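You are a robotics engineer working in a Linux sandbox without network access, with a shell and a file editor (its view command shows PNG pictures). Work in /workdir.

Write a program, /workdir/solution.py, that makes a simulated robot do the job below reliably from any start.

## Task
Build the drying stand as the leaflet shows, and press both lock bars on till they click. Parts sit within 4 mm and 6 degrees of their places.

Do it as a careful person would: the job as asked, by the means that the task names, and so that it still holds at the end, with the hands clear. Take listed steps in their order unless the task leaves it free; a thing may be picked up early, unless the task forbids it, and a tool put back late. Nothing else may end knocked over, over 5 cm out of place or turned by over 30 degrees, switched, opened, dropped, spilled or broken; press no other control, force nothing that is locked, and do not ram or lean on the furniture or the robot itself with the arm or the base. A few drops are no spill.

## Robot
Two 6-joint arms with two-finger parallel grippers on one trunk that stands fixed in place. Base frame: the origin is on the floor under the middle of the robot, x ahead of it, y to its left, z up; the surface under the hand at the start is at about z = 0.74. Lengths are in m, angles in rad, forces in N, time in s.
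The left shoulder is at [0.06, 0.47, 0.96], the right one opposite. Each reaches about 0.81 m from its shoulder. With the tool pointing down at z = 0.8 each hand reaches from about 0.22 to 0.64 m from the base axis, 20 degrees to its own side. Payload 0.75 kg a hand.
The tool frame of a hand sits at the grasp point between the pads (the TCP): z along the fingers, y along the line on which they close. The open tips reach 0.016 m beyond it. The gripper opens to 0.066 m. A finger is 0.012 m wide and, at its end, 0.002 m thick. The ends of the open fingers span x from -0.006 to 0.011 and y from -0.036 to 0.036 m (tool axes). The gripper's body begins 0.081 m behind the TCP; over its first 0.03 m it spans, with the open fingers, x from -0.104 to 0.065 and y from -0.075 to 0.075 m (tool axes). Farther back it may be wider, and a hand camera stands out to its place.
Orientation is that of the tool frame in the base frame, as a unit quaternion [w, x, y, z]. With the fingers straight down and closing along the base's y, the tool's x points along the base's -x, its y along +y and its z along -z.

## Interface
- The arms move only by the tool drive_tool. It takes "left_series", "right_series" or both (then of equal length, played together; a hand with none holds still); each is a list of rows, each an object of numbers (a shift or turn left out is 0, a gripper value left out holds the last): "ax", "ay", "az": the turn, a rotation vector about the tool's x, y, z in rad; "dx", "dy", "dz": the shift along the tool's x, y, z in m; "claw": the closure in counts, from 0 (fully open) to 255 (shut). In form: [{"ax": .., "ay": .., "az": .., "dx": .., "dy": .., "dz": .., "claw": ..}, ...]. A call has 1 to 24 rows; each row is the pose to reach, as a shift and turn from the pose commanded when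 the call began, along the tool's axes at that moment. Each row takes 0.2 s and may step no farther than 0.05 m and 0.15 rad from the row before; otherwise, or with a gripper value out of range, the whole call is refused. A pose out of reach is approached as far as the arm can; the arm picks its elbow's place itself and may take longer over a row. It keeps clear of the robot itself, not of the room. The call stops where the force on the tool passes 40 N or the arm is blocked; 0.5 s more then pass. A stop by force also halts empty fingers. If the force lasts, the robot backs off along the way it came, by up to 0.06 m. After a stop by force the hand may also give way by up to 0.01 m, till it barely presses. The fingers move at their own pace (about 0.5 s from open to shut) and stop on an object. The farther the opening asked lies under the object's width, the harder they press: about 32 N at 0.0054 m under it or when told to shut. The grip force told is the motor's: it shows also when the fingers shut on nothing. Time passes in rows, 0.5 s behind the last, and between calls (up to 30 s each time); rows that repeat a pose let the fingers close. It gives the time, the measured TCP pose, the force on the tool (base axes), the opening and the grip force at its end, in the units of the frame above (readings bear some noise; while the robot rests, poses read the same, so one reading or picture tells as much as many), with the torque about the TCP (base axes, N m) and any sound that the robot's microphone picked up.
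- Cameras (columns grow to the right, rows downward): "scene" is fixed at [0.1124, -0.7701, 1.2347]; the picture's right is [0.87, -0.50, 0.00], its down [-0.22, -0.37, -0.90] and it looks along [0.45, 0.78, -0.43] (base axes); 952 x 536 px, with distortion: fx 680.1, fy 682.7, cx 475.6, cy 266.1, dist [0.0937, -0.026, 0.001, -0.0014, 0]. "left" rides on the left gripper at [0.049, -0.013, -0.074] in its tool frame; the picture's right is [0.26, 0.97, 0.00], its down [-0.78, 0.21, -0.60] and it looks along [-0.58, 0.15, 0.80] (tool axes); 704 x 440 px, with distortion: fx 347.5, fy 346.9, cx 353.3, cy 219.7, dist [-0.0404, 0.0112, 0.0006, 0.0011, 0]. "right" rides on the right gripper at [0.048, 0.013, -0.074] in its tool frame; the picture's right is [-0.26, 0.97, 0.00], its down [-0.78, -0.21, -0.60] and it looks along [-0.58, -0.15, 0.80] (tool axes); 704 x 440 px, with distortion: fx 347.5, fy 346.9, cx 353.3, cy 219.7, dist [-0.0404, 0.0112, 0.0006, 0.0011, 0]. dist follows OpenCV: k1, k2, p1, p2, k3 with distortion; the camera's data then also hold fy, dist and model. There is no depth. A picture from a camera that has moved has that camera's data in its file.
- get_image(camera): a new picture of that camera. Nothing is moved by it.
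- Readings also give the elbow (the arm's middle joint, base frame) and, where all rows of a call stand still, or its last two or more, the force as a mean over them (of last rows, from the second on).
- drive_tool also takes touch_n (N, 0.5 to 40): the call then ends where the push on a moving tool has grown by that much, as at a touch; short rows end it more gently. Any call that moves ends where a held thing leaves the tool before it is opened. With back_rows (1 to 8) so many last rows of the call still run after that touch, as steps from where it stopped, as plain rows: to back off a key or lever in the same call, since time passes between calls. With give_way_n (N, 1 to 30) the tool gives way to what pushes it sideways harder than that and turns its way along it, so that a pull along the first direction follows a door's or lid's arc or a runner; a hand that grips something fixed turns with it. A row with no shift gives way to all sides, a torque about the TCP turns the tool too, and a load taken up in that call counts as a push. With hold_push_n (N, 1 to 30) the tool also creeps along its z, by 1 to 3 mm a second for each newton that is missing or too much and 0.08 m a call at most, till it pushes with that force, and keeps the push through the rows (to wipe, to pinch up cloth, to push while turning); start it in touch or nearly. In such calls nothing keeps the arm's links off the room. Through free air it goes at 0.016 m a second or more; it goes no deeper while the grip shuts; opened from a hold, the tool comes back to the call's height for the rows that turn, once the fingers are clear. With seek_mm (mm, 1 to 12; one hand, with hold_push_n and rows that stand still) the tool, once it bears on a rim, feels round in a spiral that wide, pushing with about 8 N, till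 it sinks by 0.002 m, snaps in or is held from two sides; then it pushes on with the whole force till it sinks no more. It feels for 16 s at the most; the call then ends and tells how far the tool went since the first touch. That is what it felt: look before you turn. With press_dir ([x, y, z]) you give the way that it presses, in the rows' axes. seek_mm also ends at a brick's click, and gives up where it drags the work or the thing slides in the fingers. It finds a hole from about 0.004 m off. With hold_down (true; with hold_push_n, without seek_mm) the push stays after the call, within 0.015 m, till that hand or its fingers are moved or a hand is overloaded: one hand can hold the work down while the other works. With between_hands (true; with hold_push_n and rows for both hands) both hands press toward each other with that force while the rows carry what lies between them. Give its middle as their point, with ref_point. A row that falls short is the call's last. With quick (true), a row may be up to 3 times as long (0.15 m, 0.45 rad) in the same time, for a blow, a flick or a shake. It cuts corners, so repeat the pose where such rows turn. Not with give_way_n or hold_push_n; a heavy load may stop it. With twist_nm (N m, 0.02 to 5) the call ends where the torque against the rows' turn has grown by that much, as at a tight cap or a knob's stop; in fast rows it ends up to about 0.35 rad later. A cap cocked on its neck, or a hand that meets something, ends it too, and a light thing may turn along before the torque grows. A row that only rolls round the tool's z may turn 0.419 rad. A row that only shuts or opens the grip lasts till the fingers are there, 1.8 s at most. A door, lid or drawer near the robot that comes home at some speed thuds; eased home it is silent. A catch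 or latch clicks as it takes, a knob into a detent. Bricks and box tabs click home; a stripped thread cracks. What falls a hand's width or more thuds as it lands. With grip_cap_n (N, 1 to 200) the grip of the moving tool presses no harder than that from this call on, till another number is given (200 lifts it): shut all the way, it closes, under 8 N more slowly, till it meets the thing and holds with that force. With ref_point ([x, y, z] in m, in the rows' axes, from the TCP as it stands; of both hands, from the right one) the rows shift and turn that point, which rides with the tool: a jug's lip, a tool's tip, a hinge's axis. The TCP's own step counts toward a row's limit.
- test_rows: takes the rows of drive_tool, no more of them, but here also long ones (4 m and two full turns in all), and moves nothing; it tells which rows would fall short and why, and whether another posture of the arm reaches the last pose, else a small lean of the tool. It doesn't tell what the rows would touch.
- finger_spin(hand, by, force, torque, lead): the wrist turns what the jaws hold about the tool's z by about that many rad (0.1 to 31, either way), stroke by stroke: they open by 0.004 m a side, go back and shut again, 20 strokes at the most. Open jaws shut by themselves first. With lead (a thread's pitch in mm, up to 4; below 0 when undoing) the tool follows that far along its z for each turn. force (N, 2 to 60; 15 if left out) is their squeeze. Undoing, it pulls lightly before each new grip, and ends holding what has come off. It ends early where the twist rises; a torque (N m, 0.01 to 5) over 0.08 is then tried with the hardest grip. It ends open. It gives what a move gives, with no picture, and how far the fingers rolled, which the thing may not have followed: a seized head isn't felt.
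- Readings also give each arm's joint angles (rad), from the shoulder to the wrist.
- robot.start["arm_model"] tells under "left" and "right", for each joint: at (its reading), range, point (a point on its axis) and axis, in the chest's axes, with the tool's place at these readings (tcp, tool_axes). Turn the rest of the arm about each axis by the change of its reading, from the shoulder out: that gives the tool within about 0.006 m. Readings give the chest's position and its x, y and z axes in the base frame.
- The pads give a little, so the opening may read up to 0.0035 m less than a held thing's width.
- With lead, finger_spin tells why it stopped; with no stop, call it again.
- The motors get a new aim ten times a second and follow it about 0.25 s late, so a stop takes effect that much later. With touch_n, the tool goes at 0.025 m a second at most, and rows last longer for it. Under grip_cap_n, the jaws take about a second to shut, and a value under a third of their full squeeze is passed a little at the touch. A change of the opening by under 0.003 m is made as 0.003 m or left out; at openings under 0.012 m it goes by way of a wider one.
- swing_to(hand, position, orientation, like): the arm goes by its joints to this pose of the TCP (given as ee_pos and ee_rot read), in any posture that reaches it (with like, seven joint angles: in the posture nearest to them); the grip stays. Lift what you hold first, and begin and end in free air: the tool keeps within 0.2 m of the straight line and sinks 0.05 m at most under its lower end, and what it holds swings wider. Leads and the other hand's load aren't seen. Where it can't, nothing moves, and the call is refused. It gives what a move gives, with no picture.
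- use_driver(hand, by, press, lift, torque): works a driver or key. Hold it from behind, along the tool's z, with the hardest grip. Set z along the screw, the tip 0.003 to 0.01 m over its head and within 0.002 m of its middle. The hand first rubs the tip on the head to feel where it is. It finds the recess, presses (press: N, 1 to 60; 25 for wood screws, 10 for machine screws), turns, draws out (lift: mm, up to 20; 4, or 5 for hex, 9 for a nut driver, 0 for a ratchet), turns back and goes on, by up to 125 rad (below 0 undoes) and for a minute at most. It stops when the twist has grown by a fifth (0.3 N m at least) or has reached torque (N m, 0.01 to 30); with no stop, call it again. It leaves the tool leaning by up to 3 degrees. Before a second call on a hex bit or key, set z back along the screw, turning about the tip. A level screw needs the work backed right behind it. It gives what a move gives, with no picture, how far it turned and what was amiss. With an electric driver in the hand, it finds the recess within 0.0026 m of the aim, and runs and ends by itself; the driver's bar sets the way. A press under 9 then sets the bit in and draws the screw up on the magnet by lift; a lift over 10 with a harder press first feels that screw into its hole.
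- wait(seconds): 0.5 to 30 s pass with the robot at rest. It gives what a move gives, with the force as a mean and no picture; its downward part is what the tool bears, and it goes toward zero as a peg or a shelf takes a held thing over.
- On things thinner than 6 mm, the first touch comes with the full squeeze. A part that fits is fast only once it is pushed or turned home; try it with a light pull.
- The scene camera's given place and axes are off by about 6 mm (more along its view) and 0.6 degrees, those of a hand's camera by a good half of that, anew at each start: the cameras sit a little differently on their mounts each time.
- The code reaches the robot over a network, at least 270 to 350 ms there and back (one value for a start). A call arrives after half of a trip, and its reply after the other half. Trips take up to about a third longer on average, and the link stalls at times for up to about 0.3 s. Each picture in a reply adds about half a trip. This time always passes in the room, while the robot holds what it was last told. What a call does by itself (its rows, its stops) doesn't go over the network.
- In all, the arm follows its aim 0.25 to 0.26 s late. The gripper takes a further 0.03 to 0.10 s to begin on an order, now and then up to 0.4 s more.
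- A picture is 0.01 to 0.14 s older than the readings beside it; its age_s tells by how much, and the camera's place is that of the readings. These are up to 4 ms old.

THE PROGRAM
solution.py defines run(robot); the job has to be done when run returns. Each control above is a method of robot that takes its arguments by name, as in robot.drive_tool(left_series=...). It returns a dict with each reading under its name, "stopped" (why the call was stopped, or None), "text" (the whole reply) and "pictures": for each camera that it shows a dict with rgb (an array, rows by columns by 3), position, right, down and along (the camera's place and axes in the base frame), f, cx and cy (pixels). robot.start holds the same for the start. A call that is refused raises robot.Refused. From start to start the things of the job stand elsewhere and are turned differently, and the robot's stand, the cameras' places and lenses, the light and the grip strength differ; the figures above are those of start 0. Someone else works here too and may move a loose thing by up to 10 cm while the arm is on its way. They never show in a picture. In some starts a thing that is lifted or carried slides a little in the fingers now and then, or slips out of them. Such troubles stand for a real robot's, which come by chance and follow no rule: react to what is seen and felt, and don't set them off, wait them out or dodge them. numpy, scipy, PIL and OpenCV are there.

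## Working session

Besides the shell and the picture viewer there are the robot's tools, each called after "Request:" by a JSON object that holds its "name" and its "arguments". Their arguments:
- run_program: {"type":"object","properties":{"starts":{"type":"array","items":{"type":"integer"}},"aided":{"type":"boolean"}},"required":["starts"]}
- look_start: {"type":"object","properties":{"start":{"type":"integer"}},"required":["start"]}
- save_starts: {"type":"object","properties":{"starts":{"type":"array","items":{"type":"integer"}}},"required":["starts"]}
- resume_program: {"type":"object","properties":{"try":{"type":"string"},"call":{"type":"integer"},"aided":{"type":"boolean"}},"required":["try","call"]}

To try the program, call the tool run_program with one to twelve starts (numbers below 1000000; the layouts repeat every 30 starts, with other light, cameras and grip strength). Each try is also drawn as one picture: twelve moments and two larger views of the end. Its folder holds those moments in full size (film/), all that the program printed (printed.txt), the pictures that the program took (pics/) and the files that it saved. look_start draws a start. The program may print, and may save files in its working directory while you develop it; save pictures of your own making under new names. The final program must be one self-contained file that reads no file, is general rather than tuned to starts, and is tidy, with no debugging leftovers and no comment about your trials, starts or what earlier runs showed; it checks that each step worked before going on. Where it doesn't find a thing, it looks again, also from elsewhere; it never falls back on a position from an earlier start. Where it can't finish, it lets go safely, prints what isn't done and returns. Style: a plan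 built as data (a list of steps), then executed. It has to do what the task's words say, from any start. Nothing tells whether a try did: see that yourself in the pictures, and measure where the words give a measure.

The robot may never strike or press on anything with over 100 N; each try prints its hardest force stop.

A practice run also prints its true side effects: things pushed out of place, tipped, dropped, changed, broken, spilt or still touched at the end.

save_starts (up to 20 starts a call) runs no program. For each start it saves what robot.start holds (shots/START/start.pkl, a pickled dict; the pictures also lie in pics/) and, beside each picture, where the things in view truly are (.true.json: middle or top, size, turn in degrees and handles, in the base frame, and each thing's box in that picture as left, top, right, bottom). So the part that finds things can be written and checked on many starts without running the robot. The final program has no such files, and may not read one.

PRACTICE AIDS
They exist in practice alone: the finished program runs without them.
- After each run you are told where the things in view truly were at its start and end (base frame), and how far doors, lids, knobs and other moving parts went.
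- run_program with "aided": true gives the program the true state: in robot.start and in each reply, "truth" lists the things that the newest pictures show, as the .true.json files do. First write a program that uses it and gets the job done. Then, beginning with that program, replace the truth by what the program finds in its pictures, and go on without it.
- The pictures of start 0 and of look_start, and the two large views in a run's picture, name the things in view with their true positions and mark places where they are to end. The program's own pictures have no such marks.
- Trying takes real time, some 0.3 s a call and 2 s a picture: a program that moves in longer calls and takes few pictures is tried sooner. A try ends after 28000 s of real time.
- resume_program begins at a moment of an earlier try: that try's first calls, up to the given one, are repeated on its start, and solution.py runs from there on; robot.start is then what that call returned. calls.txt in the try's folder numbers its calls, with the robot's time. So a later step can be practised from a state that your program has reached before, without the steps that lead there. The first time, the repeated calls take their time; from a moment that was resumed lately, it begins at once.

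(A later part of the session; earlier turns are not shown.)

```bash
cd /workdir/dev && cat src/d_vision.py src/e_kin.py
```

```text
# --------------------------------------------------------------------------
# Pictures, and matching outlines to them
# --------------------------------------------------------------------------

COLOUR_AXES = np.array([[0.4, 0.4, 0.2], [1.2, -1.2, 0.0], [0.5, 0.5, -1.0]], np.float32)
BOARD_TINT = np.array([0.86, 1.0, 1.11])


class Picture:
    """A picture with its lens, its camera's frame and how well each pixel fits each colour."""

    def __init__(self, data, camera):
        self.camera = camera
        self.focal = np.array([data["f"], data.get("fy", data["f"])])
        self.centre = np.array([data["cx"], data["cy"]])
        self.dist = np.array(data.get("dist", np.zeros(5)), float)
        self.rgb = cv2.GaussianBlur(np.asarray(data["rgb"], np.float32), (0, 0), 0.7)
        self.size = np.array(self.rgb.shape[1::-1])
        self.colours = {}

    def classify(self, grey):
        """Colour maps, balanced by the colour that the board has in this picture."""
        balanced = self.rgb * (80 * BOARD_TINT / grey).astype(np.float32)
        red, green, blue = cv2.split(balanced)
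        high, low = np.maximum(np.maximum(red, green), blue), np.minimum(np.minimum(red, green), blue)
        teal = step(((green - red) / (green + 15) - np.interp(green, [90, 170], [0.27, 0.14]).astype(np.float32)) / 0.025)
        warmth = (red - blue) / (high + 15)
        neutral = step((0.14 - (high - low) / (high + 1)) / 0.02)
        self.colours = {
            "teal": teal,
            "wood": step((warmth - 0.22) / 0.04) * step(((red - green) / (red + 15) - 0.06) / 0.02),
            "white": neutral * step((low - 105) / 8),
            "shaded white": neutral * (0.65 * step((low - 52) / 5) + 0.35 * step((low - 105) / 8)),
            "grey": step((-0.06 - warmth) / 0.025) * (1 - teal) * step((high - 45) / 5) * step((140 - high) / 8),
            "dark": step((52 - high) / 5) * step((16 - high + low) / 3),
        }

    def likeness(self, thing):
        """The colour map that best tells a thing from what is around it."""
        if thing.parent and thing.shape is SHAPES["upright"]:
            return self.colours["shaded white"]
        if thing.parent or thing.shape is not SHAPES["rail"]:
            return self.colours[thing.shape.colour]
        distance = np.linalg.norm(thing.pose[:3, 3] - self.camera.pose[:3, 3])
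        width = int(1.3 ** np.ceil(np.log(5 * RAIL_RADIUS * self.focal[0] / distance) / np.log(1.3)))
        if width not in self.colours:
            self.colours[width] = self.colours["wood"] * (0.25 + 0.75 * ridges(self.rgb[..., 0].copy(), width))
        return self.colours[width]

    def project(self, points):
        """Pixels of world points, and their depths."""
        seen = apply(invert(self.camera.pose), points)
        depth = seen[..., 2]
        x, y = np.moveaxis(seen[..., :2] / np.maximum(depth, 1e-3)[..., None], -1, 0)
        k1, k2, p1, p2, k3 = self.dist
        square = np.minimum(x * x + y * y, 2.0)
        radial = 1 + square * (k1 + square * (k2 + square * k3))
        bent = np.stack([x * radial + 2 * p1 * x * y + p2 * (square + 2 * x * x),
                         y * radial + p1 * (square + 2 * y * y) + 2 * p2 * x * y], -1)
        return bent * self.focal + self.centre, depth

    def slopes(self, points):
        """Pixels of world points, and how they change as the points shift."""
        pixels, depth = self.project(points[:, None] + np.r_[np.zeros((1, 3)), np.eye(3) * 1e-5])
        return pixels[:, 0], (pixels[:, 1:] - pixels[:, :1]).transpose(0, 2, 1) / 1e-5, depth[:, 0]

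    def holds(self, pixels, border=4):
        return ((pixels > border) & (pixels < self.size - 1 - border)).all(-1)


def sample(image, pixels):
    """Interpolated values at a two-dimensional array of pixels; zero outside."""
    return cv2.remap(image, np.clip(pixels, -9, 9999).astype(np.float32), None, cv2.INTER_LINEAR)


def ridges(light, width):
    """How clearly each pixel is part of a bright strip that is under this wide."""
    rise = cv2.morphologyEx(light, cv2.MORPH_TOPHAT, np.ones((width | 1,) * 2, np.uint8))
    return np.clip(rise / (light + 10) / 0.15, 0, 1)


def cover(points, eye, thing):
    """At what share of the way from each point to the eye a thing is last met; zero where it is not."""
    shape, into, shares = thing.shape, invert(thing.pose), np.zeros(len(points))
    starts, end = apply(into, points), apply(into, eye)
    near = np.linalg.norm(np.cross(unit(starts - end), shape.middle - end), axis=1) < shape.radius + shape.margin
    if near.any():
        normals, offsets = shape.planes[..., :3], shape.planes[..., 3] - shape.margin + 0.3 * MM
        first = np.tensordot(starts[near], normals, (1, 2)) + offsets
        rate = normals @ end + offsets - first
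        share = -first / np.where(np.abs(rate) < 1e-9, 1e-9, rate)
        enter = np.where(rate <= -1e-9, share, 0).max(-1)
        leave = np.where(rate > -1e-9, share, 1).min(-1)
        shares[near] = np.where(np.maximum(enter, 0) < np.minimum(leave, 1), leave, 0).max(-1)
    return shares


def hidden(points, eye, things):
    """Which points have a solid between them and the eye."""
    blocked = np.zeros(len(points), bool)
    for thing in things:
        blocked[~blocked] = cover(points[~blocked], eye, thing) > 0
    return blocked


class Sighting:
    """The edges of one thing that one picture should show."""

    def __init__(self, picture, thing, solids, border=4, spacing=4.0):
        self.picture, self.thing, self.colour = picture, thing, picture.likeness(thing)
        pose, eye = thing.pose, picture.camera.pose[:3, 3]
        point, tangent, within, beyond, shade, ends, rank = thing.shape.outline(apply(invert(pose), eye))
        pixels, slopes, depth = picture.slopes(apply(pose, point))
        slopes = slopes @ pose[:3, :3]
        run = np.einsum("nij,nj->ni", slopes, tangent)
        across = np.einsum("ni,nij->nj", unit(run[:, ::-1] * [1, -1]), slopes)
        width_in, width_out = np.abs(dot(across, within)), np.abs(dot(across, beyond))
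        keep = (depth > 10 * MM) & picture.holds(pixels, border)
        keep &= rank * spacing < np.linalg.norm(run, axis=1) * SAMPLE_STEP
        keep &= np.maximum(width_in, width_out) > 3.0
        others = [solid for solid in solids if solid is not thing] + ([] if thing.shape.margin else [thing])
        keep[keep] = ~hidden(apply(pose, point[keep]), eye, others)
        # A face seen edge-on merges with its neighbour's edge.
        sliver = np.where(beyond.any(1), np.minimum(width_in, width_out), np.inf) <= 3.0
        swap = (sliver & (width_out > width_in))[:, None]
        self.points, self.tangents = point[keep], tangent[keep]
        self.within = np.where(swap, beyond, within)[keep]
        self.ends = (ends | sliver)[keep]
        self.brighter = np.where(sliver, 0, shade @ pose[2, :3])[keep]
        self.trust = np.where(sliver, 1 / (1 + 0.3 * np.minimum(width_in, width_out) ** 2), 1)[keep]
        self.found = np.zeros(len(self.points))

    def __len__(self):
        return len(self.points)

    def lay_out(self):
        """Pixels, outward normals and pixel motion for a twist in the thing's axes."""
        pose = self.thing.pose
        pixels, slopes, _ = self.picture.slopes(apply(pose, self.points))
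        slopes = slopes @ pose[:3, :3]
        normals = unit(np.einsum("nij,nj->ni", slopes, self.tangents)[:, ::-1] * [1, -1])
        normals *= -np.sign(np.einsum("ni,nij,nj->n", normals, slopes, self.within))[:, None]
        return pixels, normals, np.concatenate([slopes, np.cross(self.points[:, None], slopes)], -1)

    def match(self, width):
        """Looks across each edge sample, about a width of pixels far, for the edge.
        Gives the information matrix and vector for the thing's twist."""
        pixels, normals, motion = self.lay_out()
        reach = int(np.ceil(2.5 * width)) + 3
        offsets = np.arange(-reach, reach + 1.0)
        line = pixels[:, None] + offsets[None, :, None] * normals[:, None]
        side = (normals[:, ::-1] * [1.3, -1.3])[:, None]
        rgb = sum(sample(self.picture.rgb, line + k * side) for k in (-1, 0, 1)) / 3
        colour = sample(self.colour, line)
        change = (rgb[:, 2:] - rgb[:, :-2]) @ COLOUR_AXES.T
        strength = np.linalg.norm(change, axis=-1)
        before, middle, after = strength[:, :-2], strength[:, 1:-1], strength[:, 2:]
        peak = (middle >= before) & (middle > after) & self.picture.holds(line[:, 2:-2], 2)
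        place = offsets[2:-2] + np.clip(0.5 * (after - before) / (2 * middle - before - after + 1e-6), -0.5, 0.5)
        contrast = middle / (rgb[:, 2:-2].mean(-1) + 30)
        inside, outside = colour[:, :-4], colour[:, 4:]
        darkens = change[:, 1:-1, 0] * self.brighter[:, None] < 0.25 * middle
        fits = np.where(self.ends[:, None], (0.15 + 0.85 * inside) * (1 - 0.7 * outside),
                        (0.15 + 0.85 * np.maximum(inside, outside)) * np.where(darkens, 1, 0.1))
        quality = peak * fits * contrast ** 3 / (contrast ** 3 + 0.1 ** 3)
        score = quality * np.exp(-0.5 * (place / width) ** 2)
        rows = np.arange(len(self))
        best = (score * np.sqrt(contrast)).argmax(1)
        miss, score = place[rows, best], score[rows, best]
        self.found = score / (score + 0.12)
        weight = self.found * self.trust * np.minimum(contrast[rows, best] / 0.2, 1) / max(width, 1.2) ** 2
        # The last column lets a bright or dark outline swell as a whole.
        slope = np.c_[np.einsum("ni,nij->nj", normals, motion), np.where(self.ends, 1, np.sign(self.brighter.round(1)))]
        matrix, vector = slope.T @ (slope * weight[:, None]), slope.T @ (weight * miss)
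        swell = matrix[:6, 6] / (matrix[6, 6] + 1 / 0.35 ** 2)
        matrix, vector = matrix[:6, :6] - np.outer(swell, matrix[6, :6]), vector[:6] - swell * vector[6]
        # Errors that all samples share do not average out.
        damping = 1 / (1 + weight.sum() / 60)
        return matrix * damping, vector * damping


def search(belief, sightings, rows, rng):
    """Moves the belief, along what the given rows leave open, to where the
    colours within and beyond the outlines agree best with the pictures."""
    covariance = rows @ belief.cov @ rows.T + 1e-12 * np.eye(len(rows))
    modes = belief.cov @ rows.T @ np.linalg.inv(np.linalg.cholesky(covariance)).T
    layers = []
    for sighting in sightings:
        pixels, normals, motion = (array[sighting.ends] for array in sighting.lay_out())
        if len(pixels) > 5:
            pick = slice(None, None, 1 + len(pixels) // 90)
            moves = motion[pick] @ sighting.thing.rows(sighting.picture.camera) @ modes
            layers.append((sighting.colour, pixels[pick], normals[pick], moves))
    if not layers:
        return
    moves = np.concatenate([layer[3].reshape(-1, len(rows)) for layer in layers])
    best, scatter = np.zeros(len(rows)), np.eye(len(rows)) * 1.5
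    for count in [1500] + [400] * 7:
        width = np.sqrt(dot(moves @ scatter, moves).mean())
        if width < 2.0:
            break
        tries = rng.multivariate_normal(best, scatter, count, method="cholesky")
        tries[0] = best
        score = -0.5 * dot(tries, tries)
        for colour, pixels, normals, motion in layers:
            moved = pixels + np.tensordot(tries, motion, (1, 2))
            for gap in (2.0, np.clip(0.5 * width, 3.0, 9.0)):
                within, beyond = sample(colour, moved - gap * normals), sample(colour, moved + gap * normals)
                score += 0.5 * (within * (1.2 - beyond) - 0.2 * beyond).sum(1)
        elite = tries[np.argsort(-score)[:25]]
        best, scatter = elite[0], np.cov(elite.T) * 1.2 + 1e-9 * np.eye(len(rows))
    seen = np.linalg.inv(np.eye(len(rows)) + moves.T @ moves / len(moves) * 10)
    belief.mean = belief.mean + modes @ best
    belief.cov = belief.cov - modes @ (np.eye(len(rows)) - seen) @ modes.T


def refine(belief, prior, sightings, widths):
    """Iterated Kalman update from a prior (mean, covariance) by the edges."""
    mean, covariance = prior
    posterior = covariance
    for width in widths:
        matrix, vector = np.zeros_like(covariance), np.zeros_like(mean)
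        for sighting in sightings:
            part, pull = sighting.match(width)
            rows = sighting.thing.rows(sighting.picture.camera)
            matrix += rows.T @ part @ rows
            vector += rows.T @ pull
        posterior = np.linalg.solve(np.eye(len(mean)) + covariance @ matrix, covariance)
        belief.mean = mean + posterior @ (vector + matrix @ (belief.mean - mean))
    belief.cov = (posterior + posterior.T) / 2


# --------------------------------------------------------------------------
# The arms' geometry and reading errors
# --------------------------------------------------------------------------

UPPER_ARM, FOREARM, WRIST_TO_TCP = 0.30585, 0.3, 0.1997
ELBOW_CRANK = 0.19595
JOINT_LOW = np.array([-3.05, -1.81, 0.035, -3.05, -1.83, -2.96])
JOINT_HIGH = np.array([3.05, 1.22, 3.1, 3.05, 2.19, 2.96])
WIDEST_GAP = 66 * MM
TIP = shift(2.5 * MM, 0, 16 * MM)
DOWN = turn("y", np.pi)
WORK_MIDDLE = shift(0.4, 0, 0.9)


def camera_pose(position, right, along):
    pose = shift(*position)
    forward = unit(np.array(along, float))
    down = unit(np.cross(forward, right))
    pose[:3, :3] = np.c_[np.cross(down, forward), down, forward]
    return pose


def stretch(span):
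    """The strain of having the wrist this far from the shoulder."""
    return np.interp(span, [0.52, 0.565, 0.592, 0.6], [0, 0.5, 3, 9], right=np.inf)


class Chain:
    """Kinematics of one arm, elbow up and wrist bent forward; side is 1 on the right."""

    def __init__(self, side):
        self.side = side
        self.shoulder = np.array([0.06, -0.47 * side, 0.96])

    def links(self, joints):
        """Poses of the upper arm, the forearm, the wrist and the tool."""
        waist, shoulder, elbow, roll, bend, spin = np.moveaxis(joints, -1, 0)
        upper = shift(*self.shoulder) @ turn("z", self.side * waist) @ turn("y", shoulder + ELBOW_CRANK)
        fore = upper @ shift(z=UPPER_ARM) @ turn("y", elbow - ELBOW_CRANK)
        wrist = fore @ shift(z=FOREARM) @ turn("z", self.side * roll) @ turn("y", bend)
        return upper, fore, wrist, wrist @ shift(z=WRIST_TO_TCP) @ turn("z", self.side * spin)

    def tool(self, joints):
        return self.links(joints)[3]

    def axes(self, joints):
        upper, fore, wrist, tool = (link[:3] for link in self.links(joints))
        points = np.array([upper[:, 3]] * 2 + [fore[:, 3]] + [wrist[:, 3]] * 3 + [tool[:, 3]])
        return points, np.array([self.side * UP, upper[:, 1], upper[:, 1],
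                                 self.side * fore[:, 2], wrist[:, 1], self.side * tool[:, 2]])

    def jacobian(self, joints):
        """Motion of the TCP along the world's axes for each joint."""
        points, axes = self.axes(joints)
        return np.r_[np.cross(axes, points[6] - points[:6]).T, axes.T]

    def load(self, joints):
        """Torques of the arm's own weight."""
        points, axes = self.axes(joints)
        torques = np.zeros(6)
        for mass, link, share in [(1.6, 2, 0.65), (1.5, 3, 0.65), (1.4, 6, 0.4)]:
            centre = points[link - 1] + share * (points[link] - points[link - 1])
            torques[:link] += dot(np.cross(centre - points[:link], -9.81 * mass * UP), axes[:link])
        return torques

    def solve(self, poses):
        """Joint angles for tool poses, and their strain: infinite where out of reach."""
        x, y, z = np.moveaxis(poses[..., :3, 3] - WRIST_TO_TCP * poses[..., :3, 2] - self.shoulder, -1, 0)
        span, slope = np.sqrt(x * x + y * y + z * z), np.arctan2(np.hypot(x, y), z)
        inner, outer = (np.arccos(np.clip((near ** 2 + span ** 2 - far ** 2) / (2 * near * span), -1, 1))
                        for near, far in [(UPPER_ARM, FOREARM), (FOREARM, UPPER_ARM)])
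        rest = turn("y", -slope - outer) @ turn("z", -np.arctan2(y, x)) @ poses
        bend = np.arccos(np.clip(rest[..., 2, 2], -1, 1))
        joints = np.stack([self.side * np.arctan2(y, x), slope - inner - ELBOW_CRANK, inner + outer + ELBOW_CRANK,
                           self.side * np.arctan2(rest[..., 1, 2], rest[..., 0, 2]), bend,
                           self.side * np.arctan2(rest[..., 2, 1], -rest[..., 2, 0])], -1)
        room = np.minimum(joints - JOINT_LOW, JOINT_HIGH - joints).min(-1)
        strain = stretch(span) + np.interp(bend, [0.15, 0.35, 0.7], [3, 0.5, 0]) + np.interp(room, [0.05, 0.3], [3, 0])
        return joints, np.where((bend > 0.15) & (room > 0.05), strain, np.inf)


class Linkage(Frame):
    """The tool's frame in the arm's root; its unknowns are the joints' reading errors."""

    def __init__(self, belief, chain, root):
        super().__init__(belief, invert(root.nominal), np.eye(6) * 0.03 ** 2, root)
        self.chain = chain
        self.joints = np.zeros(6)
        self.cached = None, None

    @property
    def errors(self):
        return self.belief.mean[self.block]

    @property
    def local(self):
        joints = self.joints + self.errors
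        if self.cached[0] != joints.tobytes():
            self.cached = joints.tobytes(), self.nominal @ self.chain.tool(joints)
        return self.cached[1]

    def read(self, joints):
        self.joints = joints
        into_tool = np.kron(np.eye(2), self.local[:3, :3].T)
        self.basis = into_tool @ self.chain.jacobian(joints + self.errors)


class ArmModel:
    """Where an arm's links, fingers and camera truly are, given its readings."""

    WOBBLE = spread(0.7, 0.15)

    def __init__(self, belief, name):
        side = 1 if name == "right" else -1
        self.name, self.belief, self.chain = name, belief, Chain(side)
        self.root = Frame(belief, WORK_MIDDLE, spread(20, 1.7))
        self.linkage = Linkage(belief, self.chain, self.root)
        mount = camera_pose([0.0483, side * 0.013, -0.0738], [-side * 0.2564, 0.9666, 0], [-0.5762, -side * 0.153, 0.8028])
        self.flange = Frame(belief, IDENTITY, spread(1.0, 0.3), self.linkage)
        self.hand = Frame(belief, IDENTITY, self.WOBBLE, self.flange, hand_shape(mount))
        self.camera = Frame(belief, mount, spread(np.array([2.5, 2.5, 3.5]), 0.3), self.hand)
        self.fingers = [Frame(belief, IDENTITY, parent=self.hand, shape=finger_shape(sign)) for sign in (1, -1)]
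        self.links = [Frame(belief, IDENTITY, parent=self.root, shape=shape) for shape in link_shapes()]
        self.bodies = [*self.links, self.hand, *self.fingers]
        self.gap = WIDEST_GAP
        # Over the table, the errors of root and joints nearly cancel at the fingertips.
        self.linkage.read(self.chain.solve(shift(0.4, -0.15 * side, 0.87) @ DOWN)[0])
        belief.measure(self.hand.rows()[:3], np.zeros(3), np.full(3, (6 * MM) ** 2))

    @property
    def joints(self):
        return self.linkage.joints

    @property
    def shoulder(self):
        return apply(self.root.pose @ self.linkage.nominal, self.chain.shoulder)

    def set_joints(self, joints):
        """Takes a reading; what the error model leaves out fades with the way travelled."""
        kept = np.exp(-np.linalg.norm(joints - self.joints) / 1.0)
        block = self.hand.block
        self.belief.mean[block] *= kept
        self.belief.cov[block] *= kept
        self.belief.cov[:, block] *= kept
        self.hand.loosen((1 - kept ** 2) * self.WOBBLE)
        self.linkage.read(joints)
        for link, pose in zip(self.links, self.chain.links(joints + self.linkage.errors)):
            link.nominal = self.linkage.nominal @ pose

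    def set_gap(self, gap):
        self.gap = gap
        for finger, sign in zip(self.fingers, (1, -1)):
            finger.nominal = shift(y=sign * gap / 2)

    def solve(self, poses):
        """The readings at which the hand truly has these poses, and their strain."""
        tools = poses @ invert(self.flange.local @ self.hand.local)
        joints, strain = self.chain.solve(self.root.nominal @ invert(self.root.pose) @ tools)
        return joints - self.linkage.errors, strain

    def poses(self, joints, gap):
        """True poses of the arm's bodies at these readings."""
        root = self.root.pose @ self.linkage.nominal
        upper, fore, _, tool = (root @ link for link in self.chain.links(joints + self.linkage.errors))
        hand = tool @ (self.flange.local @ self.hand.local)
        return [upper, fore, hand, hand @ shift(y=gap / 2), hand @ shift(y=-gap / 2)]
```

```bash
cd /workdir/dev && cat src/f_world.py
```

```text
# --------------------------------------------------------------------------
# The world: finding things and keeping track of them
# --------------------------------------------------------------------------

KIT = {"base": 1, "tray": 1, "upright": 2, "bar": 2, "rail": 4}
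LYING = {"board": IDENTITY, "base": IDENTITY, "tray": IDENTITY, "bar": turn("z", np.pi / 2), "rail": shift(z=8 * MM),
         "upright": shift(-88 * MM, 0, UPRIGHT_THICK / 2) @ turn("y", np.pi / 2)}
BOARD_Z = TABLE_Z + BOARD[2]

# The parts' places in the base's axes.
SLOT_FLOOR = BASE[2] - SLOT_DEPTH
SLOTS = shift([SLOT_X, -SLOT_X], 0, SLOT_FLOOR)
SEATS = {"tray": shift(z=[BASE[2] - RECESS_DEPTH]), "upright": SLOTS,
         "rail": shift(0, NOTCH_Y, SLOT_FLOOR + NOTCH_Z + RAIL_RADIUS), "bar": SLOTS @ shift(z=UPRIGHT_TOP)}

# How far off a candidate pose may be, in mm and degrees.
CANDIDATE_DOUBTS = {"board": (30, 5), "rail": (5, 2)}
# What has to show of a lying thing for it to count as found: flanks, samples on each, share of them found.
FLANK_DEMANDS = {"board": [(3, 9, 0.55)], "rail": [(4, 4, 0.43), (3, 8, 0.58)]}


class Evidence:
    """How much of a thing's outline was found: in all, and on each of its four flanks."""

    def __init__(self, sightings, thing):
        found, self.counts = np.zeros(4), np.zeros(4)
        level = np.sort(np.argsort(np.abs(thing.pose[2, :3]))[:2])
        for sighting in sightings:
            if sighting.thing is thing:
                _, normals, motion = sighting.lay_out()
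                axis = np.abs(np.einsum("ni,nij->nj", normals, motion[..., level])).argmax(1)
                beyond = (sighting.points - thing.shape.middle)[np.arange(len(axis)), level[axis]] > 0
                found += np.bincount(2 * axis + beyond, sighting.found, 4)
                self.counts += np.bincount(2 * axis + beyond, minlength=4)
        self.count = self.counts.sum()
        self.share, self.shares = found.sum() / max(self.count, 1), found / np.maximum(self.counts, 1)
        weakest = self.shares[self.counts > 8].min(initial=1)
        self.sure = self.share > 0.58 and weakest > 0.2
        self.likely = self.share > 0.42 and self.shares[self.counts > 0.2 * self.count].min() > 0.15
        self.absent = self.share < 0.25 and self.count > 60

    def shows(self, flanks, count, share):
        """Whether so many flanks are in view with so many samples, each with that share of them found."""
        shares = self.shares[self.counts >= count]
        return len(shares) >= flanks and shares.min() > share


def footprint(shape, pose, cell):
    """A shape seen from above, on a grid that is centred on the world's origin."""
    half = int(np.abs(apply(pose, shape.vertices)[:, :2]).max() / cell) + 8
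    mask = np.zeros((2 * half + 1,) * 2, np.uint8)
    for solid in shape.solids:
        corners = (apply(pose, solid)[:, 1::-1] / cell + half) * 16
        cv2.fillConvexPoly(mask, cv2.convexHull(corners.round().astype(np.int32)), 1, shift=4)
    return mask


class Ballot:
    """One picture's votes on where a lost part is: for the rays that show its colour
    where nothing known explains that, and against all others as far as they reach."""

    def __init__(self, world, picture, kind):
        grid, colour = world.grid(2 * MM, (0.4, 0.55)), SHAPES[kind].colour
        self.eye, self.corner = picture.camera.pose[:3, 3], grid[0, 0]
        pixels, depth = picture.project(grid)
        shown, things = picture.holds(pixels) & (depth > 0), [world.surroundings, *world.screens(picture)]
        covers = np.ones((len(things), *shown.shape), np.float32)
        covers[:, shown] = [cover(grid[shown], self.eye, thing) for thing in things]
        self.covers = covers.max(0)
        alike = np.array([thing.shape.colour in (colour, None) for thing in things])[covers.argmax(0)]
        explained = np.where(self.covers > 0, alike, (colour == "wood") & (world.overhang(grid) > 0))
        votes = sample(picture.colours["shaded white" if kind == "upright" else colour], pixels) - 0.4
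        self.votes = cv2.GaussianBlur(np.minimum(votes, 1 - cv2.dilate(explained.astype(np.float32), np.ones((5, 5)))), (0, 0), 0.8)

    def count(self, points):
        shares = np.minimum((points[..., 2] - self.corner[2]) / (self.eye[2] - self.corner[2]), 0.99)
        cells = (self.eye - self.corner + (points - self.eye) / (1 - shares[..., None]))[..., 1::-1] / (2 * MM)
        return sample(self.votes, cells) * (shares > sample(self.covers, cells) - 0.005)

    def weigh(self, clouds):
        """The votes for each cloud of points, weighted by how large it appears."""
        return self.count(clouds).mean(1) * np.sqrt(unit(clouds[:, ::4] - self.eye).var(1).sum(1))


def elect(ballots, kind, room, rng):
    """The pose, at any slant, at which a part gets the most votes; room is an array of points where it may be."""
    shape, centred = SHAPES[kind], LYING[kind].copy()
    centred[:3, 3] -= apply(centred, shape.middle)
    points = apply(centred, rng.choice(shape.probes, 50))
    points -= np.clip(points, -3 * MM, 3 * MM)
    slants = degrees(180, 70, 0 if kind in ("rail", "bar") else 50)

    def poses(tries):
        return shift(*tries.T[:3]) @ turn("z", tries[:, 3]) @ turn("y", tries[:, 4]) @ turn("x", tries[:, 5])

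    seeds = room.reshape(-1, 3)[np.argsort(-sum(ballot.count(room) for ballot in ballots).ravel())[:300]]
    tries = np.c_[np.zeros((20000, 3)), rng.uniform(-slants, slants, (20000, 3))]
    tries[:, :3] = rng.choice(seeds, 20000) - np.einsum("nij,nj->ni", poses(tries)[:, :3, :3], rng.choice(points, 20000))
    for stride in np.geomspace(15 * MM, 1 * MM, 14):
        tries = tries[tries[:, 2] < room[..., 2].max()]
        placed = apply(poses(tries), points)
        best = tries[np.argsort(-sum(ballot.weigh(placed) for ballot in ballots))[:150]]
        strides = stride * np.r_[0.5, 0.5, 0.5, (slants > 0) / shape.radius]
        tries = np.r_[best, np.repeat(best, 20, 0) + rng.normal(0, strides, (3000, 6))]
    return poses(tries[:1])[0] @ centred


def lies_within(part, other):
    """Whether the core of a part is inside another; the hollow base and tray are left out."""
    core = apply(invert(other.pose) @ part.pose, np.array([solid.mean(0) for solid in part.shape.solids]))
    return {part.kind, other.kind}.isdisjoint(["base", "tray"]) and other.shape.distance(core).min() < 0


class Thing(Frame):
    def __init__(self, belief, kind):
        super().__init__(belief, IDENTITY, spread(0, 0), shape=SHAPES[kind])
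        self.kind = kind
        self.found = self.dropped = False
        self.holder = None

    def unsettle(self, millimetres, angle, tipped=False):
        """Allows for its having slid and turned, between the fingers or on whatever it lies on."""
        if self.holder:
            into = adjoint(invert(self.local))
            self.loosen(into @ spread(millimetres * np.array([1, 0.2, 1]), angle * np.array([0.4, 2, 0.4])) @ into.T)
        else:
            rise = 1.0 if tipped else 0.5 if self.parent else {"board": 0.0, "rail": 0.5}.get(self.kind, 0.06)
            self.loosen(own_axes(self.pose, spread(millimetres * np.array([1, 1, rise]), angle * np.array([rise, rise, 1]))))

    def lay(self, pose, millimetres, angle):
        """Takes it to lie loose, near this pose."""
        self.parent = self.holder = None
        self.put(pose, spread(0, 0))
        self.unsettle(millimetres, angle)

    def pinch(self, arm, hold):
        """Takes it to ride in a hand, whose pads have centred and squared it."""
        offset = to_twist(invert(arm.hand.pose) @ self.pose @ hold) * [1, 0, 1, 0, 1, 0]
        self.parent, self.holder = arm.hand, arm
        self.put(arm.hand.pose @ from_twist(offset) @ invert(hold), spread(0, 0))
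        self.unsettle(1.5, 1)


class World:
    def __init__(self):
        self.belief = Belief()
        self.rng = np.random.default_rng(0)
        self.arms = {name: ArmModel(self.belief, name) for name in ("left", "right")}
        self.greys, self.lenses = {}, {}
        self.phantoms, self.misses = [], []
        self.board = Thing(self.belief, "board")
        self.board.put(shift(0.47, 0, BOARD_Z))
        self.parts = [Thing(self.belief, kind) for kind, count in KIT.items() for _ in range(count)]
        self.base = self.parts[0]
        self.surroundings = Frame(self.belief, IDENTITY, parent=self.board, shape=surroundings_shape())
        self.cradles = Frame(self.belief, IDENTITY, parent=self.board, shape=cradles_shape())
        self.first_belief = self.belief.state
        self.shaken = False

    def forget(self):
        """Gives up all that was learnt of the arms, and takes all things to be lost."""
        for thing in [self.board, *self.parts]:
            thing.put(thing.pose)
            thing.found = False
        self.belief.state = self.first_belief
        self.shaken = False
        self.phantoms.clear()

    def known(self):
        return [thing for thing in [self.board, *self.parts] if thing.found]

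    def lost(self, *kinds):
        """The things of these kinds that are not found; those that were on the stand come last."""
        things = [thing for thing in [self.board, *self.parts] if thing.kind in kinds and not thing.found]
        return sorted(things, key=lambda thing: thing.parent is self.base)

    def overhang(self, points):
        """How far points lie beyond the board's edge."""
        return (np.abs(apply(invert(self.board.pose), points)[..., :2]) - BOARD[:2] / 2).max(-1)

    def screens(self, picture):
        """All that may hide something in a picture."""
        bodies = [body for arm in self.arms.values() for body in arm.bodies if body is not picture.camera.parent]
        return [TRUNK, *bodies, *(part for part in self.parts if part.found)] if self.board.found else bodies

    def develop(self, arm, data):
        """Makes a Picture whose colours are balanced on the board."""
        picture = self.lenses[arm] = Picture(data, arm.camera)
        points = apply(self.board.pose, (self.rng.random((900, 3)) - 0.5) * BOARD * [1, 1, 0])
        pixels, depth = picture.project(points)
        shown = picture.holds(pixels) & (depth > 0) & ~hidden(points, picture.camera.pose[:3, 3], self.screens(picture))
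        colours = sample(picture.rgb, pixels[None])[0][shown]
        tint = colours / BOARD_TINT
        colours = colours[(np.ptp(tint, axis=1) < 0.25 * tint[:, 1]) & (tint[:, 1] > 35) & (tint[:, 1] < 150)]
        if len(colours) > 20:
            self.greys[arm] = np.quantile(colours, 0.6, axis=0)
        picture.classify(self.greys.get(arm, 80 * BOARD_TINT))
        return picture

    def sight(self, pictures, things):
        sightings = [Sighting(picture, thing, self.screens(picture)) for picture in pictures for thing in things]
        return [sighting for sighting in sightings if len(sighting) > 5]

    def aim_camera(self, arm, picture):
        """Finds how a hand's camera sits on its mount from the fingers in its picture."""
        prior = self.belief.state
        search(self.belief, self.sight([picture], arm.fingers), arm.camera.rows(arm.hand), self.rng)
        refine(self.belief, prior, self.sight([picture], arm.fingers), (4, 2, 1.2))

    def align(self, pictures, things):
        """One update of the belief by the edges of these things."""
        belief, prior = self.belief, self.belief.state
        sightings = self.sight(pictures, things)
        for picture in pictures:
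            landmarks = [each for each in sightings if each.picture is picture and not each.thing.holder]
            if len(landmarks) > 1:
                search(belief, landmarks, picture.camera.rows(max(landmarks, key=len).thing), self.rng)
        for thing in things:
            own = [sighting for sighting in sightings if sighting.thing is thing]
            if own:
                search(belief, own, thing.rows(max(own, key=len).picture.camera), self.rng)
        refine(belief, prior, sightings, (3.5, 2))
        sightings = self.sight(pictures, things)
        refine(belief, prior, sightings, (2, 1.2))
        return sightings

    def absorb(self, pictures, focus=None):
        """Updates the belief by new pictures, first by the things that are surely where they were."""
        prior, things = self.belief.state, self.known()
        sightings = self.align(pictures, things)
        verdicts = {thing: Evidence(sightings, thing) for thing in things}
        anchored = sum(verdict.count for verdict in verdicts.values() if verdict.sure) > 300
        doubtful = [thing for thing, verdict in verdicts.items()
                    if verdict.count and not verdict.sure and (anchored or thing is not self.board)]
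        if doubtful:
            doubtful = [thing for thing in things if thing in doubtful or thing.parent in doubtful]
            self.belief.state = prior
            sightings = self.align(pictures, [thing for thing in things if thing not in doubtful])
            for thing in doubtful:
                if thing.found:
                    sightings += self.reconsider(pictures, thing, 0.05 if thing is focus or thing.holder else 0.25)
        for rail in [thing for thing in self.known() if thing.kind == "rail" and thing.parent]:
            self.find_ends(pictures, rail)
        for first, second in itertools.combinations(self.known(), 2):
            if first.kind == second.kind and not (first.parent or second.parent) and lies_within(first, second):
                self.lose(first if second is focus else second)
        return sightings

    def reconsider(self, pictures, thing, lead):
        """Looks for a thing where it was, then nearby, then tipped; a new pose needs a lead
        in the share of the outline found. A part that is clearly not there counts as lost."""
        prior = self.belief.state
        sightings = self.align(pictures, [thing])
        stayed, posterior = Evidence(sightings, thing), self.belief.state
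        enough = 250 if thing is self.board else 100 if thing.parent is self.base else 40
        if not stayed.sure and stayed.count > 40:
            for millimetres, angle, tipped, flanks in [(10, 5, False, 2), (30, 8, False, 3), (8, 6, thing.kind in SEATS, 3)]:
                self.belief.state = prior
                thing.unsettle(millimetres, angle, tipped)
                nearby = self.align(pictures, [thing])
                moved = Evidence(nearby, thing)
                better = moved.sure and moved.share > stayed.share + lead and moved.count > enough
                if better and (moved.counts >= 4).sum() >= flanks and self.is_possible(pictures[0], thing):
                    return nearby
        if stayed.likely or thing.holder:
            self.belief.state = posterior
            return sightings
        self.belief.state = prior
        if stayed.absent and thing is not self.board:
            self.lose(thing)
        return sightings

    def find_ends(self, pictures, rail):
        """Shifts a rail along itself, where its ends show far better that way."""
        sightings, nominal, offsets = self.sight(pictures, [rail]), rail.nominal, np.arange(-8, 9) * MM
        tips = np.concatenate([[], *(np.abs(sighting.tangents[:, 0]) for sighting in sightings)]) < 0.5
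        if tips.sum() < 6:
            return
        shares = []
        for offset in offsets:
            rail.nominal = nominal @ shift(offset)
            for sighting in sightings:
                sighting.match(1.2)
            shares.append(np.concatenate([sighting.found for sighting in sightings])[tips].mean())
        rail.nominal = nominal
        if max(shares) > np.compress(np.abs(offsets) < 1.5 * MM, shares).max() + 0.45:
            rail.nominal = nominal @ shift(offsets[np.argmax(shares)])
            rail.loosen(spread(np.array([2, 0, 0]), 0))
            refine(self.belief, self.belief.state, sightings, (1.2,))

    def try_seat(self, pictures, part, share):
        """Takes a part to be in the nearest seat after all, if more than this share of its outline shows there."""
        prior, nominal = self.belief.state, part.nominal
        part.put(min(self.base.pose @ SEATS[part.kind], key=lambda seat: apart(seat, part.pose)[0]), spread(0.7, 0.5))
        verdict = Evidence(self.align(pictures, [part]), part)
        if not (verdict.sure and verdict.count > 40 and verdict.share > share):
            self.belief.state, part.nominal = prior, nominal

    def lose(self, part):
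        for each in self.parts:
            each.found &= part not in (each, each.parent)
        self.shaken |= part is self.base

    def agrees(self, sightings):
        """Whether all flanks of the board that are in view, and the parts on the whole, were found."""
        board = Evidence(sightings, self.board)
        found = np.concatenate([np.ones(20), *(sighting.found for sighting in sightings if sighting.thing is not self.board)])
        return board.shares[board.counts > 25].min(initial=1) > 0.25 and found.mean() > 0.6

    def drop(self, part):
        """Takes a part to have left its hand, and to lie anyhow."""
        part.lay(part.pose, 10, 5)
        part.dropped = True
        self.lose(part)

    def is_possible(self, picture, thing):
        """Whether a thing lies neither within another, nor in one line of sight with another of its kind."""
        if thing is self.board:
            return True
        others = [other for other in self.parts if other.found and other is not thing]
        corners = apply(thing.pose, thing.shape.vertices)
        floors = self.board.pose[2, 3] - BOARD[2] * (self.overhang(corners) > -10 * MM)
        sunk = thing.parent is self.base and thing.local[2, 3] < SEATS[thing.kind][0, 2, 3] - 2.5 * MM
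        if sunk or (corners[:, 2] < floors - 4 * MM).any() or any(lies_within(thing, other) for other in others):
            return False
        eye, inner = picture.camera.pose[:3, 3], apply(thing.pose, (thing.shape.probes + thing.shape.middle) / 2)
        return hidden(2 * inner - eye, eye, [other for other in others if other.kind == thing.kind]).mean() < 0.6

    def colour_map(self, picture, kind, grid):
        """From above: how much each spot of a level grid looks like a lying
        thing of this kind (above zero) or unlike it (below); zero where unseen."""
        shape = SHAPES[kind]
        heights = apply(LYING[kind], shape.vertices)[:, 2]
        heights = [heights.mean()] if kind == "rail" else [heights.min(), min(heights.max(), 14 * MM)]
        looks, colour = 1.0, picture.colours[shape.colour]
        if kind == "base" and any(part.parent is self.base for part in self.parts):
            colour = np.maximum(colour, picture.colours["teal"])
        for height in heights:
            pixels, depth = picture.project(grid + height * UP)
            looks = np.minimum(looks, sample(colour, pixels))
        if kind == "rail":
            looks *= ridges(sample(picture.rgb[..., 0].copy(), pixels), 11)
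        coarse = grid[1::3, 1::3] + heights[-1] * UP
        blocked = hidden(coarse.reshape(-1, 3), picture.camera.pose[:3, 3], self.screens(picture))
        seen = cv2.resize(blocked.reshape(coarse.shape[:2]).astype(np.float32), grid.shape[1::-1]) == 0
        seen &= picture.holds(pixels) & (depth > 0)
        if kind == "base":
            seen &= self.overhang(grid) < 0
        return ((looks - 0.4) * seen).astype(np.float32)

    def grid(self, cell, reach):
        """Level points about the board's middle."""
        xs, ys = (np.arange(-each, each, cell) for each in reach)
        return np.stack(np.broadcast_arrays(xs[:, None], ys, 0.0), -1) + self.board.pose[:3, 3]

    def find_board(self, picture):
        """Looks for the board in the largest cluster of grey regions, with its gaps filled."""
        grid, grey = self.grid(3 * MM, (0.33, 0.48)), picture.colours["grey"]
        spots = cv2.morphologyEx((self.colour_map(picture, "board", grid) > 0.4).astype(np.uint8), cv2.MORPH_OPEN, np.ones((3, 3)))
        labels = cv2.connectedComponents(cv2.dilate(spots, np.ones((9, 9))))[1] * spots
        points = grid[labels == 1 + np.bincount(labels.ravel(), minlength=2)[1:].argmax()]
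        if len(points):
            hull = cv2.convexHull(picture.project(points)[0].astype(np.int32))
            picture.colours["grey"] = cv2.fillConvexPoly(np.zeros_like(grey), hull, 1)
            best = self.candidates(picture, "board")[:1]
            picture.colours["grey"] = cv2.fillConvexPoly(grey, hull, 1)
            for pose in 5 * best:
                if self.confirm(picture, self.board, pose):
                    return

    def candidates(self, picture, kind):
        """Likely poses of a lying thing, the best first."""
        cell = {"board": 6, "rail": 2, "bar": 2}.get(kind, 3) * MM
        grid = self.grid(cell, (0.4, 0.55) if kind == "board" else (0.26, 0.42))
        looks = self.colour_map(picture, kind, grid)
        best, best_yaw = np.zeros_like(looks), np.zeros_like(looks)
        yaws = {"board": (-42, 43, 3), "upright": (-90, 270, 6), "rail": (-90, 90, 2.5)}.get(kind, (-90, 90, 6))
        for yaw in degrees(np.arange(*yaws)):
            within = footprint(SHAPES[kind], turn("z", yaw) @ LYING[kind], cell)
            around = cv2.dilate(within, np.ones((3, 3)), iterations=4) - cv2.dilate(within, np.ones((3, 3)))
            kernel = (within / within.sum() - around / around.sum()).astype(np.float32)
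            score = cv2.filter2D(looks, -1, kernel, borderType=cv2.BORDER_CONSTANT)
            best_yaw[score > best] = yaw
            best = np.maximum(best, score)
        length, width = np.ptp(apply(LYING[kind], SHAPES[kind].vertices), axis=0)[:2] / cell
        poses = []
        while best.max() > 0.15 and len(poses) < 8:
            row, column = np.unravel_index(best.argmax(), best.shape)
            yaw = float(best_yaw[row, column])
            place, ray = grid[row, column], grid[row, column] - picture.camera.pose[:3, 3]
            drop = BOARD[2] if kind != "board" and self.overhang(place) > 4 * MM else 0.0
            poses.append(shift(*(place - ray * drop / ray[2])) @ turn("z", yaw) @ LYING[kind])
            cv2.ellipse(best, (int(column), int(row)), (int(0.7 * width), int(0.8 * length)), -yaw / DEG, 0, 360, 0, -1)
        return poses

    def confirm(self, picture, thing, pose, parent=None, tipped=False):
        """Takes a lost thing to be near this pose if its flanks show there."""
        prior, before = self.belief.state, (thing.nominal, thing.parent)
        thing.lay(pose, 0, 0)
        if parent:
            thing.parent = parent
            thing.put(pose)
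        thing.unsettle(*((1.5, 1) if parent else (3, 2) if tipped else CANDIDATE_DOUBTS.get(thing.kind, (10, 5))), tipped)
        verdict = Evidence(self.align([picture], [thing]), thing)
        demands = [(2, 4, 0.3)] if parent else FLANK_DEMANDS.get(thing.kind, [(3, 4, 0.3)])
        middle = apply(thing.pose, [thing.shape.middle])
        refuted = any(phantom.shape is thing.shape and phantom.shape.distance(apply(invert(phantom.pose), middle))[0] < 5 * MM
                      for phantom in self.phantoms)
        shown = verdict.count > 30 and verdict.share > 0.52 and any(verdict.shows(*demand) for demand in demands)
        thing.found = bool(shown and not refuted and self.is_possible(picture, thing))
        if not thing.found:
            self.belief.state = prior
            thing.nominal, thing.parent = before
        return thing.found

    def detect(self, picture):
        """Looks for the lost things in their seats, and flat on the board or beside it."""
        if not self.board.found:
            self.find_board(picture)
        for kind in KIT if self.board.found else []:
            for seat in SEATS.get(kind, []):
                if any(part.parent or part.dropped for part in self.lost(kind)):
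                    self.confirm(picture, self.lost(kind)[-1], self.base.pose @ seat, self.base)
            for pose in self.candidates(picture, kind) if self.lost(kind) else []:
                if kind == "base" and pose[:3, 0] @ self.base.pose[:3, 0] < 0:
                    pose = pose @ turn("z", np.pi)
                if self.lost(kind):
                    self.confirm(picture, self.lost(kind)[0], pose)
            if not self.base.found:
                return

    def triangulate(self, picture, kind, ballots):
        """Looks for a lost part that lies on others or leans against them, by this picture and the ballots of earlier ones."""
        ballots.append(Ballot(self, picture, kind))
        for _ in range(2 if len(ballots) >= 3 else 0):
            room = apply(self.board.pose, self.rng.uniform((-0.23, -0.34, 0), (0.23, 0.34, 0.2), (600, 600, 3)))
            if self.confirm(picture, self.lost(kind)[0], elect(ballots[-6:], kind, room, self.rng), tipped=True):
                ballots.clear()
                return
```

```bash
cd /workdir/dev && cat src/g_space.py src/h_rig.py
```

```text
# --------------------------------------------------------------------------
# Free space: clearances, routes and viewpoints
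# --------------------------------------------------------------------------

PARKED = np.array([0.45, -0.25, 1.75, 0.0, 1.35, 0.45])
TRAVEL_CLEARANCE = 22 * MM
DETOURS = products(shift(z=[0, 0.05, 0.11, 0.19]), shift([0, 0.06, -0.06, 0, 0], [0, 0, 0, 0.06, -0.06]))
GAZES = turn("x", degrees(-18, -8, 6))


def separation(shape, poses, obstacle, limit=30 * MM):
    """The gap between a shape at each of some poses and an obstacle, up to a limit."""
    other, slack = obstacle.shape, shape.margin + obstacle.shape.margin
    gaps, into = np.full(len(poses), limit), invert(obstacle.pose)
    near = np.flatnonzero(other.beside(apply(into, apply(poses, shape.middle[None])[:, 0]), shape.radius + slack + limit))
    if len(near):
        relative = into @ poses[near]
        for solid, points in [(other, apply(relative, shape.probes)), (shape, apply(invert(relative), other.probes))]:
            rows, columns = np.nonzero(solid.beside(points, slack + limit))
            np.minimum.at(gaps, near[rows], solid.distance(points[rows, columns]) - slack)
    return gaps


def joint_path(chain, start, end, stride=30 * MM):
    """Evenly spaced joint angles after the start, in steps that fit a row."""
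    tools = chain.tool(np.linspace(start, end, 9))
    distance, angle = np.max([apart(*pair) for pair in zip(tools, tools[1:])], 0) * 8
    return np.linspace(start, end, int(max(distance / stride, angle / 0.11)) + 2)[1:]


class Body:
    """A shape at a given pose."""

    def __init__(self, shape, pose, kind=None):
        self.shape, self.pose, self.kind = shape, pose, kind


TRUNK = Body(trunk_shape(), IDENTITY)


class Space:
    """The room that one arm has, with what it carries (a shape and its pose in the hand)."""

    def __init__(self, arm, obstacles, gap, load=None):
        self.arm, self.gap, self.load = arm, gap, load
        self.obstacles = [Body(obstacle.shape, obstacle.pose) for obstacle in obstacles]

    def gaps(self, joints, limit):
        """The gaps at each row of joint angles, for one pair of bodies after the other."""
        movers = list(zip([body.shape for body in self.arm.bodies], self.arm.poses(np.atleast_2d(joints), self.gap)))[1:]
        if self.load:
            movers.append((self.load.shape, movers[1][1] @ self.load.pose))
        for (shape, poses), obstacle in itertools.product(movers[::-1], self.obstacles):
            yield separation(shape, poses, obstacle, limit)
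        # The robot guards its trunk by the readings, not by the true poses.
        yield separation(self.arm.hand.shape, self.arm.chain.tool(np.atleast_2d(joints)), TRUNK, limit)

    def clearance(self, joints, limit=TRAVEL_CLEARANCE):
        return np.min(list(self.gaps(joints, limit)), 0)

    def allows(self, joints, margin):
        return all((gaps >= margin).all() for gaps in self.gaps(joints, max(np.max(margin), 0.0)))

    def route(self, start, goal):
        """Joint angles along a free way, by places above both ends where needed; None without one."""
        chain = self.arm.chain
        tools = chain.tool(np.array([start, goal]))
        at_ends = self.clearance([start, goal]) - 3 * MM

        def free_leg(first, last):
            leg = joint_path(chain, first, last)
            away = np.linalg.norm(chain.tool(leg)[:, None, :3, 3] - tools[:, :3, 3], axis=2)
            return self.allows(leg, np.minimum((at_ends + 0.1 * away).min(1), TRAVEL_CLEARANCE))

        def exits(joints, tool):
            vias, strain = chain.solve(products(DETOURS, tool, shift(z=[0, -50 * MM])))
            vias = vias[np.isfinite(strain) & (np.abs(vias - joints).max(1) < 1.2)]
            return [joints, *(via for via in [*vias[1:], PARKED] if free_leg(joints, via))]

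        if free_leg(start, goal):
            return joint_path(chain, start, goal)
        ways = [np.array([start, *vias, goal]) for vias in itertools.product(exits(start, tools[0]), exits(goal, tools[1]))]
        ways.sort(key=lambda way: np.linalg.norm(np.diff(way, axis=0)[:, :3], axis=1).sum())
        for way in ways[:20] + ways[20::1 + len(ways) // 150] + [np.array([start, PARKED, PARKED, goal])]:
            if all(free_leg(way[leg], way[leg + 1]) for leg in (1, 0, 2)):
                return np.concatenate([joint_path(chain, *leg) for leg in zip(way, way[1:])])
        return None


def viewpoints(arm, target, distances, elevations):
    """Joint angles at which the hand's camera faces a point, and their strain."""
    cameras = products(shift(*target), turn("z", degrees(np.arange(0, 360, 20))), turn("y", np.pi / 2 + degrees(elevations)),
                       shift(z=-np.array(distances)), turn("z", degrees(np.arange(0, 360, 30))), GAZES)
    joints, strain = arm.solve(cameras @ invert(arm.camera.local))
    return joints[strain < 1.5], strain[strain < 1.5]


# --------------------------------------------------------------------------
# Driving the robot
# --------------------------------------------------------------------------

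# How far a joint gives per N m, and how far its friction lets it trail its aim.
SOFTNESS = np.array([0.0014, 0.0014, 0.00105, 0.005, 0.005, 0.01])
PLAY = np.array([0.0023, 0.0033, 0.007, 0.003, 0.003, 0.003])
PLAY_PER_LOAD = np.array([0, 0.00083, 0, 0, 0, 0])
ROWS_PER_CALL = 24


class Trouble(Exception):
    """A step did not go as it should; it may be tried again."""


def quaternion(pose):
    x, y, z, w = Rotation.from_matrix(pose[:3, :3]).as_quat()
    return [float(value) for value in (w, x, y, z)]


class Rig:
    """The robot's controls, in terms of the world's true poses."""

    def __init__(self, robot, world):
        self.robot, self.world = robot, world
        self.aims = {}
        self.leads = {arm: np.zeros(3) for arm in world.arms.values()}
        self.reply = None
        self.clicked = False
        self.take(robot.start)

    def take(self, reply):
        self.reply = reply
        self.clicked |= any(sound in str(reply.get("heard")) for sound in ("snap", "click"))
        for name, arm in self.world.arms.items():
            joints = np.delete(np.array(reply[name + "_joint angles"], float), 2)
            slopes = arm.chain.jacobian(joints)[:3]
            miss = reply[name + "_ee_pos"] - arm.chain.tool(joints)[:3, 3]
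            arm.set_joints(joints + slopes.T @ np.linalg.solve(slopes @ slopes.T + 0.02 * np.eye(3), miss))
            arm.set_gap(reply[name + "_finger_gap"])

    def force(self, arm):
        return np.array(self.reply[arm.name + "_force"])

    def photograph(self, arm):
        arm.hand.loosen(spread(0.1, 0.06))
        return self.world.develop(arm, self.robot.get_image(camera=arm.name)["pictures"][arm.name])

    @staticmethod
    def aim_for(arm, joints, lean=0.0, push=np.zeros(3)):
        """The pose to command so that the soft joints come to rest at these angles."""
        load = arm.chain.load(joints)
        torque = arm.chain.jacobian(joints)[:3].T @ push
        lean = np.clip(lean + torque / 0.3, -1, 1)
        return arm.chain.tool(joints + SOFTNESS * (torque - load) + (PLAY + PLAY_PER_LOAD * np.abs(load)) * lean)

    def anchor(self, arm):
        """Makes the commanded pose known exactly, by swinging to where the arm is."""
        aim = self.aim_for(arm, arm.joints)
        try:
            self.take(self.robot.swing_to(hand=arm.name, position=aim[:3, 3].tolist(), orientation=quaternion(aim),
                                          like=np.insert(arm.joints, 2, 0).tolist()))
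            self.aims[arm] = aim
        except self.robot.Refused:
            self.aims.setdefault(arm, aim)

    def send(self, arm, aims, gap=None, **options):
        """Commands poses, one a row. Gives the reason if the robot stopped."""
        poses = [self.aims[arm]]
        for aim in aims:
            distance, angle = apart(poses[-1], aim)
            count = int(max(distance / 0.045, angle / 0.125)) + 1
            poses += [between(poses[-1], aim, share) for share in np.arange(1, count + 1) / count]
        claw = {} if gap is None else {"claw": int(round(255 * (1 - np.clip(gap / WIDEST_GAP, 0, 1))))}
        for first in range(1, len(poses), ROWS_PER_CALL):
            batch, into = poses[first:first + ROWS_PER_CALL], invert(self.aims[arm])
            rows = [dict(zip(("dx", "dy", "dz", "ax", "ay", "az"), to_twist(into @ pose).tolist()), **claw) for pose in batch]
            self.take(self.robot.drive_tool(**{arm.name + "_series": rows}, **options))
            self.aims[arm] = batch[-1]
            reason = self.reply["stopped"] or ("short of its aim" if "out of reach" in self.reply["text"] else None)
            if reason:
                self.aims[arm] = arm.chain.tool(arm.joints)
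                self.anchor(arm)
                return reason
        return None

    def follow(self, arm, path, gap=None, push=np.zeros(3)):
        """Moves along joint angles, leading each joint by its friction. It ends
        pushing with the given force or, without one, with the joints at ease."""
        aims, lean = [], np.zeros(6)
        for previous, joints in zip([arm.joints, *path], path):
            lean = np.clip(lean + (joints - previous) / 0.001, -1, 1)
            aims.append(self.aim_for(arm, joints, lean))
        return self.send(arm, aims + [aims[-1], self.aim_for(arm, path[-1], 0.0, push)], gap)

    def glide(self, arm, pose, stride=8 * MM, gap=None, push=np.zeros(3)):
        """Moves the hand straight to a pose, aiming beyond it by what the arm has lately fallen short."""
        start, aim = arm.hand.pose, shift(*self.leads[arm]) @ pose
        distance, angle = apart(start, aim)
        count = int(max(distance / stride, angle / 0.06)) + 1
        path, _ = arm.solve(np.array([between(start, aim, share) for share in np.arange(1, count + 1) / count]))
        stop = self.follow(arm, np.unwrap([arm.joints, *path], axis=0)[1:], gap, push)
        miss = (pose - arm.hand.pose)[:3, 3]
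        if not push.any() and np.linalg.norm(miss) < 4 * MM:
            self.leads[arm] = 0.95 * self.leads[arm] + 0.25 * miss
        return stop

    def grip(self, arm, gap):
        """Opens or shuts the fingers, and waits till they stand."""
        for _ in range(3):
            self.send(arm, [self.aims[arm]] * 2, gap)
            if abs(arm.gap - gap) < 2 * MM or (gap < arm.gap and self.reply[arm.name + "_finger_force"] > 15):
                break
```

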